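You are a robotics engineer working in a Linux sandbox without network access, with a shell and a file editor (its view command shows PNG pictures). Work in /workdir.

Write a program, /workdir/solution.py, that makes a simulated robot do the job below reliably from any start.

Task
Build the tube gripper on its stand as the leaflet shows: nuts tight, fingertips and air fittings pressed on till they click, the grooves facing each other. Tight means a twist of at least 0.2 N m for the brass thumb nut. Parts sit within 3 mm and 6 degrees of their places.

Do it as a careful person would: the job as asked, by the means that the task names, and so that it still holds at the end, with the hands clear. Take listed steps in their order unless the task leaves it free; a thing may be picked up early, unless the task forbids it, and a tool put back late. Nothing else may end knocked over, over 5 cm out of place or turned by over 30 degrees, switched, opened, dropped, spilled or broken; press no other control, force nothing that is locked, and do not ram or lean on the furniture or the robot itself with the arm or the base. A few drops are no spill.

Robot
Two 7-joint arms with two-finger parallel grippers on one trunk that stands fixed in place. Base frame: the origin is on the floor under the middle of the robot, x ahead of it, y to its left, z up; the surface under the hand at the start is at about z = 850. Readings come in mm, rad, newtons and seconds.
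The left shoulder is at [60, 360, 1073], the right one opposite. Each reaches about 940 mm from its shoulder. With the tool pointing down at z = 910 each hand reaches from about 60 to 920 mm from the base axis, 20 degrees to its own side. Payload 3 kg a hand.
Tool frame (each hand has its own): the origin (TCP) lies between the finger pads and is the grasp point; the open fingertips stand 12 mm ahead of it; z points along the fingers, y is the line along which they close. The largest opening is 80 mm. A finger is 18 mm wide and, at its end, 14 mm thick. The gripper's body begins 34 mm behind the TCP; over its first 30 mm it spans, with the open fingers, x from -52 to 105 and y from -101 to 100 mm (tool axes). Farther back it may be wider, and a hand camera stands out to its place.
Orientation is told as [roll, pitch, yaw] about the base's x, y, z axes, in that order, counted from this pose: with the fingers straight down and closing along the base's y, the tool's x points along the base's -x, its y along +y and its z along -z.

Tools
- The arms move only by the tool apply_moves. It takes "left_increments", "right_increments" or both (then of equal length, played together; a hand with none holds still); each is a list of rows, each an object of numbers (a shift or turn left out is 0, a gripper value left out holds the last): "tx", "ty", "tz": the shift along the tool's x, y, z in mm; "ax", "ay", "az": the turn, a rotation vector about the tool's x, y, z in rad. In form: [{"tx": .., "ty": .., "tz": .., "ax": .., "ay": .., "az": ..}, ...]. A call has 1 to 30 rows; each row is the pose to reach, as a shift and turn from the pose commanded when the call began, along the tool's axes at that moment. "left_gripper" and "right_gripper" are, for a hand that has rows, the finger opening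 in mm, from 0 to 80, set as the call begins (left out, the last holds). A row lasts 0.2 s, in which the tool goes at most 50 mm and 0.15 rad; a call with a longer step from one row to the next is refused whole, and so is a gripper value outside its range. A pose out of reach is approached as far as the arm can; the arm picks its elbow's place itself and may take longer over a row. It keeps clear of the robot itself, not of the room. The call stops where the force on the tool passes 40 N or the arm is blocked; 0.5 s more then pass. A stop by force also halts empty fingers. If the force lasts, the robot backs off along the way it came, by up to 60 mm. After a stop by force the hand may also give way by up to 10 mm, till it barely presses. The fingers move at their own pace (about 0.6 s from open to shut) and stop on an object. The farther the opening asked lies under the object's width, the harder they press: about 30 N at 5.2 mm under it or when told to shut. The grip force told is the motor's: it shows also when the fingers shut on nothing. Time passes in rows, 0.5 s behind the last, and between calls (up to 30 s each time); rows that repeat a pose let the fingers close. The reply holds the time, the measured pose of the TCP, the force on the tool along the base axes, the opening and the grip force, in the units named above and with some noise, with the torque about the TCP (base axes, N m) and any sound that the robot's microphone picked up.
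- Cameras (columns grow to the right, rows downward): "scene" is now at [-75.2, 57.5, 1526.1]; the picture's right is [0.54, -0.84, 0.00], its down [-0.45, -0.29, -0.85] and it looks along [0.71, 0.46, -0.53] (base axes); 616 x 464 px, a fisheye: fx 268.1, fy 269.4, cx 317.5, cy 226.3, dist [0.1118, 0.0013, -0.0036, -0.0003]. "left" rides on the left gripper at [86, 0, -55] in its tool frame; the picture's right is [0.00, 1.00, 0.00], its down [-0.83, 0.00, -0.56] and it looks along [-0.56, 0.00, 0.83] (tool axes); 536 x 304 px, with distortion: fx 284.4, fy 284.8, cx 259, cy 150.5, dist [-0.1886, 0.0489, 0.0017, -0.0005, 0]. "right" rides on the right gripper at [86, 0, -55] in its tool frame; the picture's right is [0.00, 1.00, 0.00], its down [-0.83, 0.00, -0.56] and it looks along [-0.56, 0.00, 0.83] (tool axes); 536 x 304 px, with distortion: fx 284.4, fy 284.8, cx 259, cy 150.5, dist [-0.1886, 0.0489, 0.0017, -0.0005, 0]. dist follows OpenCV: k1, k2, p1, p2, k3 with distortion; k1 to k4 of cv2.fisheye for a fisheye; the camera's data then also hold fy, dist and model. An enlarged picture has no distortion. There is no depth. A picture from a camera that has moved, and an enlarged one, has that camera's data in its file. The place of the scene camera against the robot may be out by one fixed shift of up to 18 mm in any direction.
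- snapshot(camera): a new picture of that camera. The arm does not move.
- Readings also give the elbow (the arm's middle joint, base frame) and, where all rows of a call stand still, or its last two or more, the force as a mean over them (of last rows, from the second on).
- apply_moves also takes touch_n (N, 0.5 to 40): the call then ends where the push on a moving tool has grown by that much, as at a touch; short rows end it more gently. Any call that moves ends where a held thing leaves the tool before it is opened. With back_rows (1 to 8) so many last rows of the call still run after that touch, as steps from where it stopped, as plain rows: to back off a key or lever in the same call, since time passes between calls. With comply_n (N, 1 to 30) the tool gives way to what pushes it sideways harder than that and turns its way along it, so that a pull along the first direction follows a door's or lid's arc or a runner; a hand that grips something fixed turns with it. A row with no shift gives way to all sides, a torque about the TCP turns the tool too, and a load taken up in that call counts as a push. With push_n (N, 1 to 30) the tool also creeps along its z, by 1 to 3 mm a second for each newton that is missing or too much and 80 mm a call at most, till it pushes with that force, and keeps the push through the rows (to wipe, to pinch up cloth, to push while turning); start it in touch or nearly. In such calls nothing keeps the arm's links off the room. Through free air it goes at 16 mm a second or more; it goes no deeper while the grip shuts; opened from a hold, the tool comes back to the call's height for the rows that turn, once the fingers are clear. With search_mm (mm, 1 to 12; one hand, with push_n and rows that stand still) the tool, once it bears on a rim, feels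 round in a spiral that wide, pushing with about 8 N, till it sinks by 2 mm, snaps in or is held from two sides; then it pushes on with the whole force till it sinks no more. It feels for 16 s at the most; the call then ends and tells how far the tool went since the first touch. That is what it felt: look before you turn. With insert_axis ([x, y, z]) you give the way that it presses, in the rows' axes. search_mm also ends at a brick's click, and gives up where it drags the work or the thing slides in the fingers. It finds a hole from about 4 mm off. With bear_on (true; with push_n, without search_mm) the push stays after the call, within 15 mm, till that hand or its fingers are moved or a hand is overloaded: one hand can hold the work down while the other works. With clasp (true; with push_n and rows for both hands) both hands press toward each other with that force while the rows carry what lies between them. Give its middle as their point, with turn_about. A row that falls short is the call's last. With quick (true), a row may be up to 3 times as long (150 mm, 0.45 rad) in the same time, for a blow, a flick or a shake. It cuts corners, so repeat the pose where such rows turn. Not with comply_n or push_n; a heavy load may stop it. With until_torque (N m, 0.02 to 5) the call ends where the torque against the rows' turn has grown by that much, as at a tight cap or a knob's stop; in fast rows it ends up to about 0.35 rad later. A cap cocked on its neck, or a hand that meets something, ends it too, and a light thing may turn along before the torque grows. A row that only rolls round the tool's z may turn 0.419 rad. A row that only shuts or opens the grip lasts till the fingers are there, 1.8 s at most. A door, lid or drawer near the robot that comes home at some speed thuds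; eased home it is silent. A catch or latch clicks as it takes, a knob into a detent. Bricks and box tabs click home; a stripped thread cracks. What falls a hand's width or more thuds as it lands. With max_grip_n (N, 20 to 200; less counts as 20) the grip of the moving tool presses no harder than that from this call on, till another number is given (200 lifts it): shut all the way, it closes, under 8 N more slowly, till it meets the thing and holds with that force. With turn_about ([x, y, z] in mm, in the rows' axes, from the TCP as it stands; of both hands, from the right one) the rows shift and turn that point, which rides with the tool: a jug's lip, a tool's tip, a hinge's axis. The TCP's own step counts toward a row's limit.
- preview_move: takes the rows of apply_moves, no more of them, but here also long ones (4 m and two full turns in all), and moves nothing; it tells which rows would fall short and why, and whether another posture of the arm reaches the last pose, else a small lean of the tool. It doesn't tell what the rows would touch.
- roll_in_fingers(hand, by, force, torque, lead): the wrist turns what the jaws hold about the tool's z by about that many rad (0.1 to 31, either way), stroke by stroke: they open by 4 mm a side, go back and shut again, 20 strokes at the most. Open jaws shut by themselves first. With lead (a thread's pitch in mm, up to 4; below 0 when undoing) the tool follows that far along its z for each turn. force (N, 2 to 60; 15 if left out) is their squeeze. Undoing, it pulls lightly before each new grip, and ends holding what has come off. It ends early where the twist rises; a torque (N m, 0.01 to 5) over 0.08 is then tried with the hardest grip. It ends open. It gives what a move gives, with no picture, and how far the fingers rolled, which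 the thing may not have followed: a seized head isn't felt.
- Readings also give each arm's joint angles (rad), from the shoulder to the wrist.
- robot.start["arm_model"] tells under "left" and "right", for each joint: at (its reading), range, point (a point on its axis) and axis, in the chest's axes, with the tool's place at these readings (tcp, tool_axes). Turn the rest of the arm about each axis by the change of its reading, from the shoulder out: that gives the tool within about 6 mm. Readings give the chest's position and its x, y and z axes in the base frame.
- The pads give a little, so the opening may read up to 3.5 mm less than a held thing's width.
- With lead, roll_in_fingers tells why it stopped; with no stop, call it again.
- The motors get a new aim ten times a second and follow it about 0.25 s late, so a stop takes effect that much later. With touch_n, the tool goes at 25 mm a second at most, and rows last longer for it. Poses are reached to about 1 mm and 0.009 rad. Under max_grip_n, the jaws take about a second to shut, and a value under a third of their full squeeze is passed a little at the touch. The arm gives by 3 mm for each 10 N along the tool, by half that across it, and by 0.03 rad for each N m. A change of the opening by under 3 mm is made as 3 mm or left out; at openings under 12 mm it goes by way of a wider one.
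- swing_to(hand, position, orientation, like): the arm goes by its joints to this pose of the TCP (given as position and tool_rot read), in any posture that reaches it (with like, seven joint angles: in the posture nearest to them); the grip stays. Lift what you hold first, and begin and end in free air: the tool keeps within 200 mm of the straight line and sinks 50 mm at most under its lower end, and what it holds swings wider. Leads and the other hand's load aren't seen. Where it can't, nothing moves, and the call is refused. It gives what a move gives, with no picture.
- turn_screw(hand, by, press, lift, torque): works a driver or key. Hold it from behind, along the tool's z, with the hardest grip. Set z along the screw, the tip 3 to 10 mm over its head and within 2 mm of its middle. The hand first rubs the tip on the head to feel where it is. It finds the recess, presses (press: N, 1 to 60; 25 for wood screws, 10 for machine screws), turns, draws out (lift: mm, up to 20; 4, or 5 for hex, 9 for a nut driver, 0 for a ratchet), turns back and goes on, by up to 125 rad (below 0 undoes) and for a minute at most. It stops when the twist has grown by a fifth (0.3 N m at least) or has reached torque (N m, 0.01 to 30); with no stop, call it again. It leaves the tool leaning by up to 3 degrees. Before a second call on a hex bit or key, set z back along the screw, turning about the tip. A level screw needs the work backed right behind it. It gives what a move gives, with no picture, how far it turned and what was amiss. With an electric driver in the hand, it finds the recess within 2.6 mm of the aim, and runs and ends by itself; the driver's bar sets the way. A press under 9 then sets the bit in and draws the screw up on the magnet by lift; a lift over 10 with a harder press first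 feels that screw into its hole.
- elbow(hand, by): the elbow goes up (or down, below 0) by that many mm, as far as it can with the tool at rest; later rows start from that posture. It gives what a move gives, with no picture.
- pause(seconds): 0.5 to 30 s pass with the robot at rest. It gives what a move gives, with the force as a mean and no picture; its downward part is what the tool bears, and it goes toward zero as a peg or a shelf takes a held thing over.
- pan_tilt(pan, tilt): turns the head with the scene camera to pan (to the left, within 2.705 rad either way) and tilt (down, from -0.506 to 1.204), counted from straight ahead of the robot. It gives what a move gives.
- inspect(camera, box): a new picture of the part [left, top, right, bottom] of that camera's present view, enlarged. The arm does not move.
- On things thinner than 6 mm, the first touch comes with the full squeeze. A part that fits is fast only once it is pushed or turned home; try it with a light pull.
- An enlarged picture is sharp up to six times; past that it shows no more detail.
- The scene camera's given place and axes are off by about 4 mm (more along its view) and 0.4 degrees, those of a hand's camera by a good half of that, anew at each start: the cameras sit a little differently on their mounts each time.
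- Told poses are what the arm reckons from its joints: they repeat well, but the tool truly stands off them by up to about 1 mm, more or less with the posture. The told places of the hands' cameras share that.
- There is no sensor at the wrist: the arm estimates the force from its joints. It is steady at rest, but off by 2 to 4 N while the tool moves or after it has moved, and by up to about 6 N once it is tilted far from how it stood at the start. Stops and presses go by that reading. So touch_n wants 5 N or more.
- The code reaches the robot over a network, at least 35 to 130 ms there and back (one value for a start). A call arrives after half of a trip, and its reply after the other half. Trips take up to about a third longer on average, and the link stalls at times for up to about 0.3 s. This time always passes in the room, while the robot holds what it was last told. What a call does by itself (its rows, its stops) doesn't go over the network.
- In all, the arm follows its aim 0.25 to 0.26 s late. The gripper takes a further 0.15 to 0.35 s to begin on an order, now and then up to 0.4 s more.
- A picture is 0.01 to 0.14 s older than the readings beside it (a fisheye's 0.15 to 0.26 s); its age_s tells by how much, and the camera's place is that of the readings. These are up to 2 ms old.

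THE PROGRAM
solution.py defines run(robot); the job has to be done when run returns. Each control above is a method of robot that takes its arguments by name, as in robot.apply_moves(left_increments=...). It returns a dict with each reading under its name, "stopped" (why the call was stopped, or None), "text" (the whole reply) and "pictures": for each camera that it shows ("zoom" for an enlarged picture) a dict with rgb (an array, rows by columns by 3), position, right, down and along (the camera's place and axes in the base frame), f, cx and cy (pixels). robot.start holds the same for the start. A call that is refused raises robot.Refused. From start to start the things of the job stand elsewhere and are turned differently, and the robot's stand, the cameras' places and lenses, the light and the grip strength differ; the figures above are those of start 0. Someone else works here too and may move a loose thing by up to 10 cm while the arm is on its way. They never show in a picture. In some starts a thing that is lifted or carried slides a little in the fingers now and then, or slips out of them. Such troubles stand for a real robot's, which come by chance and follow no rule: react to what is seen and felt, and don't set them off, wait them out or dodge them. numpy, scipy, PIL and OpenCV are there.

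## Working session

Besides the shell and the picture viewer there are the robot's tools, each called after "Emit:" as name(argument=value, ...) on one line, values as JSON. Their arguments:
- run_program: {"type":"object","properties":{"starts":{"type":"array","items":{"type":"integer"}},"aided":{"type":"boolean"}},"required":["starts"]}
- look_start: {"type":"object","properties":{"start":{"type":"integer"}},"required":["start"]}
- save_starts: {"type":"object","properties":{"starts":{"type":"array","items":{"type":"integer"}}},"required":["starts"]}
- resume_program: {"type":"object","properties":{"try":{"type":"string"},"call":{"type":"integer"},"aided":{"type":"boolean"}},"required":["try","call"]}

Start 0 reads:
time: 0.0
left_position: [469.7, 247.7, 1175.2]
left_tool_rot: [0.0, 0.002, 0.0]
left_wrist_force: [0.0, 0.0, 0.0]
left_torque: [0.0, 0.0, 0.0]
left_finger_gap: 80.1
left_grasp_force: 0.1
left_joint angles: [0.108, -0.429, 0.134, 2.239, 0.059, 1.332, 0.216]
left_elbow: [1.9, 355.2, 1394.0]
right_position: [634.9, -280.0, 1104.4]
right_tool_rot: [0.0, 0.002, 0.0]
right_wrist_force: [0.0, 0.0, 0.0]
right_torque: [0.0, 0.0, 0.0]
right_finger_gap: 80.1
right_grasp_force: 0.1
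right_joint angles: [0.096, 0.077, 0.044, 1.885, -0.003, 1.182, 0.141]
right_elbow: [164.7, -346.1, 1381.9]
chest position: [-0.1, -0.0, 1073.2]
chest axes: [[1.0, 0.0, 0.0], [0.0, 1.0, 0.0], [0.0, 0.0, 1.0]]
head pan, tilt: [0.574, 0.56]
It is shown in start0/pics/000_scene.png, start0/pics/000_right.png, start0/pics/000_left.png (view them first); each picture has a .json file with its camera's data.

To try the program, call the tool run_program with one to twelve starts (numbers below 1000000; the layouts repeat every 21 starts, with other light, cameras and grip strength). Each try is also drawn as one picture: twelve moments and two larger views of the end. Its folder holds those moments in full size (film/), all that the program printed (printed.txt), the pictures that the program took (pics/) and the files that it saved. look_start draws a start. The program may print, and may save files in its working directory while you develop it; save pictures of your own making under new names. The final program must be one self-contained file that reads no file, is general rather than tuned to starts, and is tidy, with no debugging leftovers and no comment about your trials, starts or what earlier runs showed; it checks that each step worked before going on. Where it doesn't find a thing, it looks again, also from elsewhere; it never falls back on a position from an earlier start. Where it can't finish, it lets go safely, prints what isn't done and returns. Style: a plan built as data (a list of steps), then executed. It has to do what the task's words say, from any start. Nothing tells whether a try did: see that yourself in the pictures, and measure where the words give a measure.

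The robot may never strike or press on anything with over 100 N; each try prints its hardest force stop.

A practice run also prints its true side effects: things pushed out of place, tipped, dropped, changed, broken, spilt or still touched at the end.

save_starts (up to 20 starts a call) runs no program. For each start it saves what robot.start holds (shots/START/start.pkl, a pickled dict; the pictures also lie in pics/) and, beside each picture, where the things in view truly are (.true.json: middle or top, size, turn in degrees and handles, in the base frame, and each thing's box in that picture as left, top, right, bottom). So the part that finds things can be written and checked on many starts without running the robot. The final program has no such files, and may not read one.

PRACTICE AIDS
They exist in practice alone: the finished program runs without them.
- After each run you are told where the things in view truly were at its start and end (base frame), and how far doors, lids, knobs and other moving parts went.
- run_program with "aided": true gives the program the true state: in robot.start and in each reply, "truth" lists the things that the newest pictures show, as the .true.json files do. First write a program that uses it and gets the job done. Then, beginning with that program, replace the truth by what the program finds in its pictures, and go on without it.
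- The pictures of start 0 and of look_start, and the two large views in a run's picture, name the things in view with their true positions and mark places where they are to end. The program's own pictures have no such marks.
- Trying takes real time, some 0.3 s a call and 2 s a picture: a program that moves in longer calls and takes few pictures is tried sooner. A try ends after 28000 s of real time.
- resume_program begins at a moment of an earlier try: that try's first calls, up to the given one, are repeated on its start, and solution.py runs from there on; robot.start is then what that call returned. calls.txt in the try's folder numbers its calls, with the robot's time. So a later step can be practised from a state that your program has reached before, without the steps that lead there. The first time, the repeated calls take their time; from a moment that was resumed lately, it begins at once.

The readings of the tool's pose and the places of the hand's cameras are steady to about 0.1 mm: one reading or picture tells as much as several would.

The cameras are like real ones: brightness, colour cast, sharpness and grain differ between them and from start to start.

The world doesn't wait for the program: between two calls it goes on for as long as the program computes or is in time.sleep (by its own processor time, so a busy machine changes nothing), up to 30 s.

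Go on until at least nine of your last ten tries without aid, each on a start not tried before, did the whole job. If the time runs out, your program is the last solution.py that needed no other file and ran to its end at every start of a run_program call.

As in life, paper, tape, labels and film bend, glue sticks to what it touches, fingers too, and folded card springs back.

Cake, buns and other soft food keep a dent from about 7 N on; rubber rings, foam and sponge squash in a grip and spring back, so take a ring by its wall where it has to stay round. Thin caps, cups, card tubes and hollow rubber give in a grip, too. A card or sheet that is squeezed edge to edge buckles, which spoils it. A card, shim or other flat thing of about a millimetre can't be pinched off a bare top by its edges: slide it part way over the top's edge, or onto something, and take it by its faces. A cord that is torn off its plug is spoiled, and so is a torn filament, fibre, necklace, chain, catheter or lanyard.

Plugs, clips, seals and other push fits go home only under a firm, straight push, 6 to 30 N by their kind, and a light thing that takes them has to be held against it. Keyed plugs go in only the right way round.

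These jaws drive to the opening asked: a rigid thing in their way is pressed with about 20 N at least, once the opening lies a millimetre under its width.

```bash
cd /workdir; ls -laR . | head -50; cat start0/pics/*.json; nproc; free -g; python3 -V
```

```text
.:
total 16
drwxr-xr-x  4 agent agent 4096 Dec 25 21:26 .
drwxr-xr-x 22 root  root  4096 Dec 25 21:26 ..
drwxr-xr-x  2 agent agent 4096 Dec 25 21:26 pics
drwxr-xr-x  3 agent agent 4096 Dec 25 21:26 start0

./pics:
total 8
drwxr-xr-x 2 agent agent 4096 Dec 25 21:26 .
drwxr-xr-x 4 agent agent 4096 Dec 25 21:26 ..

./start0:
total 12
drwxr-xr-x 3 agent agent 4096 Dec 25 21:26 .
drwxr-xr-x 4 agent agent 4096 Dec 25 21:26 ..
drwxr-xr-x 2 agent agent 4096 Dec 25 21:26 pics

./start0/pics:
total 784
drwxr-xr-x 2 agent agent   4096 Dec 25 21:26 .
drwxr-xr-x 3 agent agent   4096 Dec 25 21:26 ..
-rw-r--r-- 1 agent agent    273 Jan  1  1970 000_left.json
-rw-r--r-- 1 agent agent 221237 Jan  1  1970 000_left.png
-rw-r--r-- 1 agent agent    274 Jan  1  1970 000_right.json
-rw-r--r-- 1 agent agent 212032 Jan  1  1970 000_right.png
-rw-r--r-- 1 agent agent    270 Jan  1  1970 000_scene.json
-rw-r--r-- 1 agent agent 344055 Jan  1  1970 000_scene.png
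{"position": [384.3, 248.4, 1230.3], "right": [-0.0016, 1.0, -0.0022], "down": [0.8281, 0.0025, 0.5606], "along": [0.5606, -0.001, -0.8281], "f": 284.4, "cx": 259.0, "cy": 150.5, "fy": 284.8, "dist": [-0.1886, 0.0489, 0.0017, -0.0005, 0], "model": "radial", "age_s": 0.125}{"position": [549.4, -279.4, 1160.0], "right": [-0.0001, 1.0, -0.0014], "down": [0.8276, 0.001, 0.5613], "along": [0.5613, -0.0011, -0.8276], "f": 284.4, "cx": 259.0, "cy": 150.5, "fy": 284.8, "dist": [-0.1886, 0.0489, 0.0017, -0.0005, 0], "model": "radial", "age_s": 0.123}{"position": [-75.2, 57.5, 1526.1], "right": [0.5433, -0.8395, 0.0], "down": [-0.4463, -0.2888, -0.847], "along": [0.7111, 0.4602, -0.5316], "f": 268.1, "cx": 317.5, "cy": 226.3, "fy": 269.4, "dist": [0.1118, 0.0013, -0.0036, -0.0003], "model": "fisheye", "age_s": 0.16}2
               total        used        free      shared  buff/cache   available
Mem:               3           0           3           0           0           3
Swap:              0           0           0
Python 3.13.15
```

View /workdir/start0/pics/000_scene.png

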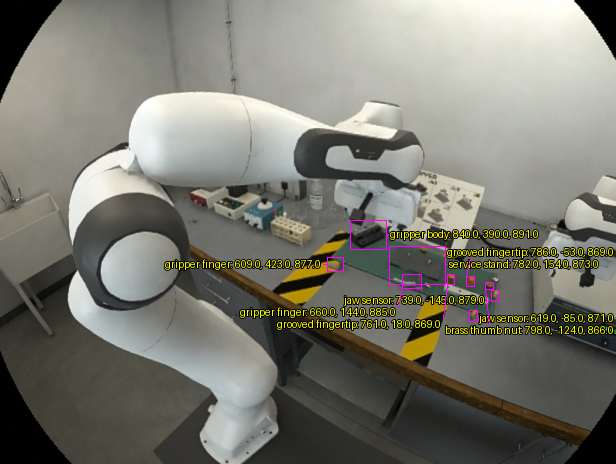

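View /workdir/start0/pics/000_right.png

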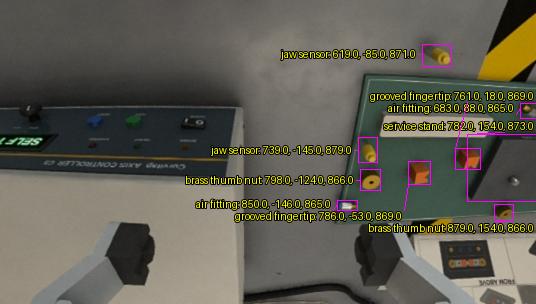

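View /workdir/start0/pics/000_left.png

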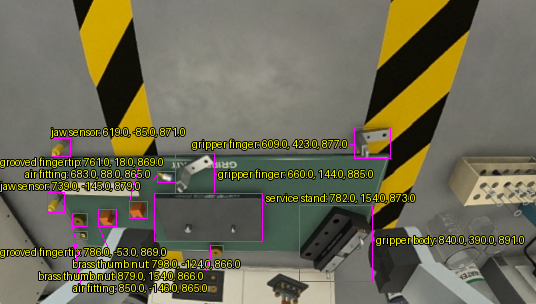

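Emit:
save_starts(starts=[0,1,2,3,4,5,6,7,8,9,10,11,12,13,14,15,16,17,18,19])

```text
shots/0: start.pkl, pics/000_scene.true.json, pics/000_right.true.json, pics/000_left.true.json
shots/1: start.pkl, pics/000_scene.true.json, pics/000_right.true.json, pics/000_left.true.json
shots/2: start.pkl, pics/000_scene.true.json, pics/000_right.true.json, pics/000_left.true.json
shots/3: start.pkl, pics/000_scene.true.json, pics/000_right.true.json, pics/000_left.true.json
shots/4: start.pkl, pics/000_scene.true.json, pics/000_right.true.json, pics/000_left.true.json
shots/5: start.pkl, pics/000_scene.true.json, pics/000_right.true.json, pics/000_left.true.json
shots/6: start.pkl, pics/000_scene.true.json, pics/000_right.true.json, pics/000_left.true.json
shots/7: start.pkl, pics/000_scene.true.json, pics/000_right.true.json, pics/000_left.true.json
shots/8: start.pkl, pics/000_scene.true.json, pics/000_right.true.json, pics/000_left.true.json
shots/9: start.pkl, pics/000_scene.true.json, pics/000_right.true.json, pics/000_left.true.json
shots/10: start.pkl, pics/000_scene.true.json, pics/000_right.true.json, pics/000_left.true.json
shots/11: start.pkl, pics/000_scene.true.json, pics/000_right.true.json, pics/000_left.true.json
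shots/12: start.pkl, pics/000_scene.true.json, pics/000_right.true.json, pics/000_left.true.json
shots/13: start.pkl, pics/000_scene.true.json, pics/000_right.true.json, pics/000_left.true.json
shots/14: start.pkl, pics/000_scene.true.json, pics/000_right.true.json, pics/000_left.true.json
shots/15: start.pkl, pics/000_scene.true.json, pics/000_right.true.json, pics/000_left.true.json
shots/16: start.pkl, pics/000_scene.true.json, pics/000_right.true.json, pics/000_left.true.json
shots/17: start.pkl, pics/000_scene.true.json, pics/000_right.true.json, pics/000_left.true.json
shots/18: start.pkl, pics/000_scene.true.json, pics/000_right.true.json, pics/000_left.true.json
shots/19: start.pkl, pics/000_scene.true.json, pics/000_right.true.json, pics/000_left.true.json
```

Emit:
look_start(start=1)

```text
time: 0.0
left_position: [483.2, 183.2, 1205.7]
left_tool_rot: [0.0, 0.0, 0.0]
left_wrist_force: [0.0, 0.0, 0.0]
left_torque: [0.0, 0.0, 0.0]
left_finger_gap: 79.9
left_grasp_force: 0.1
left_joint angles: [0.206, -0.328, 0.161, 2.07, 0.052, 1.396, 0.349]
left_elbow: [33.0, 352.0, 1398.0]
right_position: [558.9, -241.1, 1204.5]
right_tool_rot: [0.003, 0.002, -0.007]
right_wrist_force: [0.0, 0.0, 0.0]
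right_torque: [0.0, 0.0, 0.0]
right_finger_gap: 79.9
right_grasp_force: 0.1
right_joint angles: [0.129, -0.155, 0.094, 1.902, 0.019, 1.396, 0.227]
right_elbow: [91.0, -348.0, 1398.1]
chest position: [-0.0, 0.0, 1072.9]
chest axes: [[1.0, -0.0002, 0.0], [0.0002, 1.0, 0.0], [0.0, 0.0, 1.0]]
head pan, tilt: [-0.098, 0.71]
pictures: runs/002_start1/pics/000_scene.png, runs/002_start1/pics/000_right.png, runs/002_start1/pics/000_left.png
```

```bash
cd /workdir; ls shots/0/pics; cat shots/0/pics/000_scene.true.json; echo; cat shots/0/pics/000_left.true.json; python3 -c "
import pickle
d=pickle.load(open('shots/0/start.pkl','rb'))
for k,v in d.items():
    if k=='pictures':
        for c,p in v.items(): print(c,{a:(b if a!='rgb' else b.shape) for a,b in p.items()})
    else: print(k,repr(v))
"; pip list 2>/dev/null
```

```text
000_left.json
000_left.png
000_left.true.json
000_right.json
000_right.png
000_right.true.json
000_scene.json
000_scene.png
000_scene.true.json
{"time_s": 0.0, "things": [{"name": "service stand", "centre": [782.0, 154.0, 873.0], "size": [190.0, 115.0, 30.0], "yaw": -89.0, "tilt": 0, "foot_top_z": [858.0, 888.0], "box": [389, 246, 445, 284]}, {"name": "gripper body", "centre": [840.0, 390.0, 891.0], "size": [144.0, 76.0, 67.0], "yaw": -22.0, "tilt": 0, "foot_top_z": [858.0, 925.0], "box": [350, 220, 386, 249]}, {"name": "gripper finger", "centre": [609.0, 423.0, 877.0], "size": [56.0, 18.0, 54.0], "yaw": 99.0, "tilt": 0, "foot_top_z": [850.0, 904.0], "box": [327, 257, 343, 271]}, {"name": "jaw sensor", "centre": [739.0, -145.0, 879.0], "size": [14.0, 14.0, 43.0], "yaw": -31.0, "tilt": 0, "foot_top_z": [858.0, 901.0], "box": [491, 290, 499, 301]}, {"name": "gripper finger", "centre": [660.0, 144.0, 885.0], "size": [56.0, 18.0, 54.0], "yaw": 121.0, "tilt":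 0, "foot_top_z": [858.0, 912.0], "box": [402, 274, 421, 288]}, {"name": "jaw sensor", "centre": [619.0, -85.0, 871.0], "size": [14.0, 14.0, 43.0], "yaw": -56.0, "tilt": 0, "foot_top_z": [850.0, 893.0], "box": [469, 310, 477, 321]}, {"name": "grooved fingertip", "centre": [786.0, -53.0, 869.0], "size": [19.0, 20.0, 22.0], "yaw": -79.0, "tilt": 0, "foot_top_z": [858.0, 880.0], "box": [466, 276, 474, 286]}, {"name": "brass thumb nut", "centre": [798.0, -124.0, 866.0], "size": [26.0, 26.0, 16.0], "yaw": 55.0, "tilt": 0, "foot_top_z": [858.0, 874.0], "box": [485, 282, 493, 289]}, {"name": "air fitting", "centre": [683.0, 88.0, 865.0], "size": [14.0, 14.0, 28.0], "yaw": 68.0, "tilt": 91, "foot_top_z": [858.0, 872.0]}, {"name": "grooved fingertip", "centre": [761.0, 18.0, 869.0], "size": [19.0, 20.0, 22.0], "yaw": -174.0, "tilt": 0, "foot_top_z": [858.0, 880.0], "box": [447, 274, 454, 284]}, {"name": "brass thumb nut", "centre": [879.0, 154.0, 866.0], "size": [26.0, 26.0, 16.0], "yaw": 101.0, "tilt": 0, "foot_top_z": [858.0, 874.0]}, {"name": "air fitting", "centre": [850.0, -146.0, 865.0], "size": [14.0, 14.0, 28.0], "yaw": -94.0, "tilt": 91, "foot_top_z": [858.0, 872.0]}]}
{"time_s": 0.0, "things": [{"name": "service stand", "centre": [782.0, 154.0, 873.0], "size": [190.0, 115.0, 30.0], "yaw": -89.0, "tilt": 0, "foot_top_z": [858.0, 888.0], "box": [154, 193, 262, 241]}, {"name": "gripper body", "centre": [840.0, 390.0, 891.0], "size": [144.0, 76.0, 67.0], "yaw": -22.0, "tilt": 0, "foot_top_z": [858.0, 925.0], "box": [299, 205, 372, 281]}, {"name": "gripper finger", "centre": [609.0, 423.0, 877.0], "size": [56.0, 18.0, 54.0], "yaw": 99.0, "tilt": 0, "foot_top_z": [850.0, 904.0], "box": [354, 127, 390, 158]}, {"name": "jaw sensor", "centre": [739.0, -145.0, 879.0], "size": [14.0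, 14.0, 43.0], "yaw": -31.0, "tilt": 0, "foot_top_z": [858.0, 901.0], "box": [47, 192, 64, 212]}, {"name": "gripper finger", "centre": [660.0, 144.0, 885.0], "size": [56.0, 18.0, 54.0], "yaw": 121.0, "tilt": 0, "foot_top_z": [858.0, 912.0], "box": [175, 153, 214, 193]}, {"name": "jaw sensor", "centre": [619.0, -85.0, 871.0], "size": [14.0, 14.0, 43.0], "yaw": -56.0, "tilt": 0, "foot_top_z": [850.0, 893.0], "box": [51, 138, 70, 156]}, {"name": "grooved fingertip", "centre": [786.0, -53.0, 869.0], "size": [19.0, 20.0, 22.0], "yaw": -79.0, "tilt": 0, "foot_top_z": [858.0, 880.0], "box": [98, 209, 116, 226]}, {"name": "brass thumb nut", "centre": [798.0, -124.0, 866.0], "size": [26.0, 26.0, 16.0], "yaw": 55.0, "tilt": 0, "foot_top_z": [858.0, 874.0], "box": [72, 213, 87, 226]}, {"name": "air fitting", "centre": [683.0, 88.0, 865.0], "size": [14.0, 14.0, 28.0], "yaw": 68.0, "tilt": 91, "foot_top_z": [858.0, 872.0], "box": [157, 171, 175, 182]}, {"name": "grooved fingertip", "centre": [761.0, 18.0, 869.0], "size": [19.0, 20.0, 22.0], "yaw": -174.0, "tilt": 0, "foot_top_z": [858.0, 880.0], "box": [129, 201, 147, 218]}, {"name": "brass thumb nut", "centre": [879.0, 154.0, 866.0], "size": [26.0, 26.0, 16.0], "yaw": 101.0, "tilt": 0, "foot_top_z": [858.0, 874.0], "box": [210, 245, 223, 257]}, {"name": "air fitting", "centre": [850.0, -146.0, 865.0], "size": [14.0, 14.0, 28.0], "yaw": -94.0, "tilt": 91, "foot_top_z": [858.0, 872.0], "box": [73, 231, 87, 239]}]}stopped None
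text 'time: 0.0\nleft_position: [469.7, 247.7, 1175.2]\nleft_tool_rot: [0.0, 0.002, 0.0]\nleft_wrist_force: [0.0, 0.0, 0.0]\nleft_torque: [0.0, 0.0, 0.0]\nleft_finger_gap: 80.1\nleft_grasp_force: 0.1\nleft_joint angles: [0.108, -0.429, 0.134, 2.239, 0.059, 1.332, 0.216]\nleft_elbow: [1.9, 355.2, 1394.0]\nright_position: [634.9, -280.0, 1104.4]\nright_tool_rot: [0.0, 0.002, 0.0]\nright_wrist_force: [0.0, 0.0, 0.0]\nright_torque: [0.0, 0.0, 0.0]\nright_finger_gap: 80.1\nright_grasp_force: 0.1\nright_joint angles: [0.096, 0.077, 0.044, 1.885, -0.003, 1.182, 0.141]\nright_elbow: [164.7, -346.1, 1381.9]\nchest position: [-0.1, -0.0, 1073.2]\nchest axes: [[1.0, 0.0, 0.0], [0.0, 1.0, 0.0], [0.0, 0.0, 1.0]]\nhead pan, tilt: [0.574, 0.56]'
time 0.0
left_position [469.7, 247.7, 1175.2]
left_tool_rot [0.0, 0.002, 0.0]
left_wrist_force [0.0, 0.0, 0.0]
left_torque [0.0, 0.0, 0.0]
left_finger_gap 80.1
left_grasp_force 0.1
left_joint angles [0.108, -0.429, 0.134, 2.239, 0.059, 1.332, 0.216]
left_elbow [1.9, 355.2, 1394.0]
right_position [634.9, -280.0, 1104.4]
right_tool_rot [0.0, 0.002, 0.0]
right_wrist_force [0.0, 0.0, 0.0]
right_torque [0.0, 0.0, 0.0]
right_finger_gap 80.1
right_grasp_force 0.1
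right_joint angles [0.096, 0.077, 0.044, 1.885, -0.003, 1.182, 0.141]
right_elbow [164.7, -346.1, 1381.9]
chest position [-0.1, -0.0, 1073.2]
chest axes [[1.0, 0.0, 0.0], [0.0, 1.0, 0.0], [0.0, 0.0, 1.0]]
head pan, tilt [0.574, 0.56]
scene {'position': array([ -75.2,   57.5, 1526.1]), 'right': array([ 0.5433, -0.8395,  0.    ]), 'down': array([-0.4463, -0.2888, -0.847 ]), 'along': array([ 0.7111,  0.4602, -0.5316]), 'f': 268.1, 'cx': 317.5, 'cy': 226.3, 'fy': 269.4, 'dist': array([ 0.1118,  0.0013, -0.0036, -0.0003]), 'model': 'fisheye', 'age_s': 0.16, 'rgb': (464, 616, 3)}
right {'position': array([ 549.4, -279.4, 1160. ]), 'right': array([-1.0e-04,  1.0e+00, -1.4e-03]), 'down': array([0.8276, 0.001 , 0.5613]), 'along': array([ 0.5613, -0.0011, -0.8276]), 'f': 284.4, 'cx': 259.0, 'cy': 150.5, 'fy': 284.8, 'dist': array([-0.1886,  0.0489,  0.0017, -0.0005,  0.    ]), 'model': 'radial', 'age_s': 0.123, 'rgb': (304, 536, 3)}
left {'position': array([ 384.3,  248.4, 1230.3]), 'right': array([-0.0016,  1.    , -0.0022]), 'down': array([0.8281, 0.0025, 0.5606]), 'along': array([ 0.5606, -0.001 , -0.8281]), 'f': 284.4, 'cx': 259.0, 'cy': 150.5, 'fy': 284.8, 'dist': array([-0.1886,  0.0489,  0.0017, -0.0005,  0.    ]), 'model': 'radial', 'age_s': 0.125, 'rgb': (304, 536, 3)}
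arm_model {'left': {'at': [0.10769, -0.4297, 0.13352, 2.23961, 0.05847, 1.33081, 0.21572], 'range': [[-2.86234, 2.86234], [-1.72788, 1.72788], [-2.86234, 2.86234], [0.10472, 3.03687], [-2.86234, 2.86234], [-0.57596, 3.12414], [-3.64774, 2.07694]], 'point': [[60.0, 360.0, 0.0], [60.0, 360.0, 0.0], [-70.9, 374.1, 287.3], [1.9, 355.2, 321.3], [384.3, 266.7, 309.2], [384.3, 266.7, 309.2], [470.0, 247.8, 202.1]], 'axis': [[0.0, 0.0, -1.0], [0.1074, 0.9942, 0.0], [0.4141, -0.0448, -0.9091], [0.2268, 0.9724, 0.0555], [-0.9484, 0.2076, 0.2397], [0.2135, 0.9769, -0.0013], [0.0024, 0.0008, 1.0]], 'slides': [False, False, False, False, False, False, False], 'tcp': [469.8, 247.8, 102.1], 'tool_axes': [[-1.0, -0.0006, 0.0024], [-0.0006, 1.0, -0.0008], [-0.0024, -0.0008, -1.0]]}, 'right': {'at': [0.09599, 0.07645, 0.04346, 1.88583, -0.00332, 1.18124, 0.1412], 'range': [[-2.86234, 2.86234], [-1.72788, 1.72788], [-2.86234, 2.86234], [0.10472, 3.03687], [-2.86234, 2.86234], [-0.57596, 3.12414], [-3.64774, 2.07694]], 'point': [[60.0, -360.0, 0.0], [60.0, -360.0, 0.0], [84.0, -357.7, 315.1], [165.5, -346.2, 308.8], [548.1, -292.3, 238.6], [548.1, -292.3, 238.6], [635.1, -280.0, 131.4]], 'axis': [[0.0, 0.0, 1.0], [-0.0959, 0.9954, 0.0], [0.076, 0.0073, 0.9971], [-0.1389, 0.9903, 0.0033], [0.9153, 0.1296, -0.3814], [-0.1401, 0.9901, 0.0002], [-0.0017, 0.0, -1.0]], 'slides': [False, False, False, False, False, False, False], 'tcp': [634.9, -280.0, 31.4], 'tool_axes': [[-1.0, 0.0007, 0.0017], [0.0007, 1.0, 0.0], [-0.0017, 0.0, -1.0]]}}
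```

View /workdir/runs/002_start1/pics/000_scene.png

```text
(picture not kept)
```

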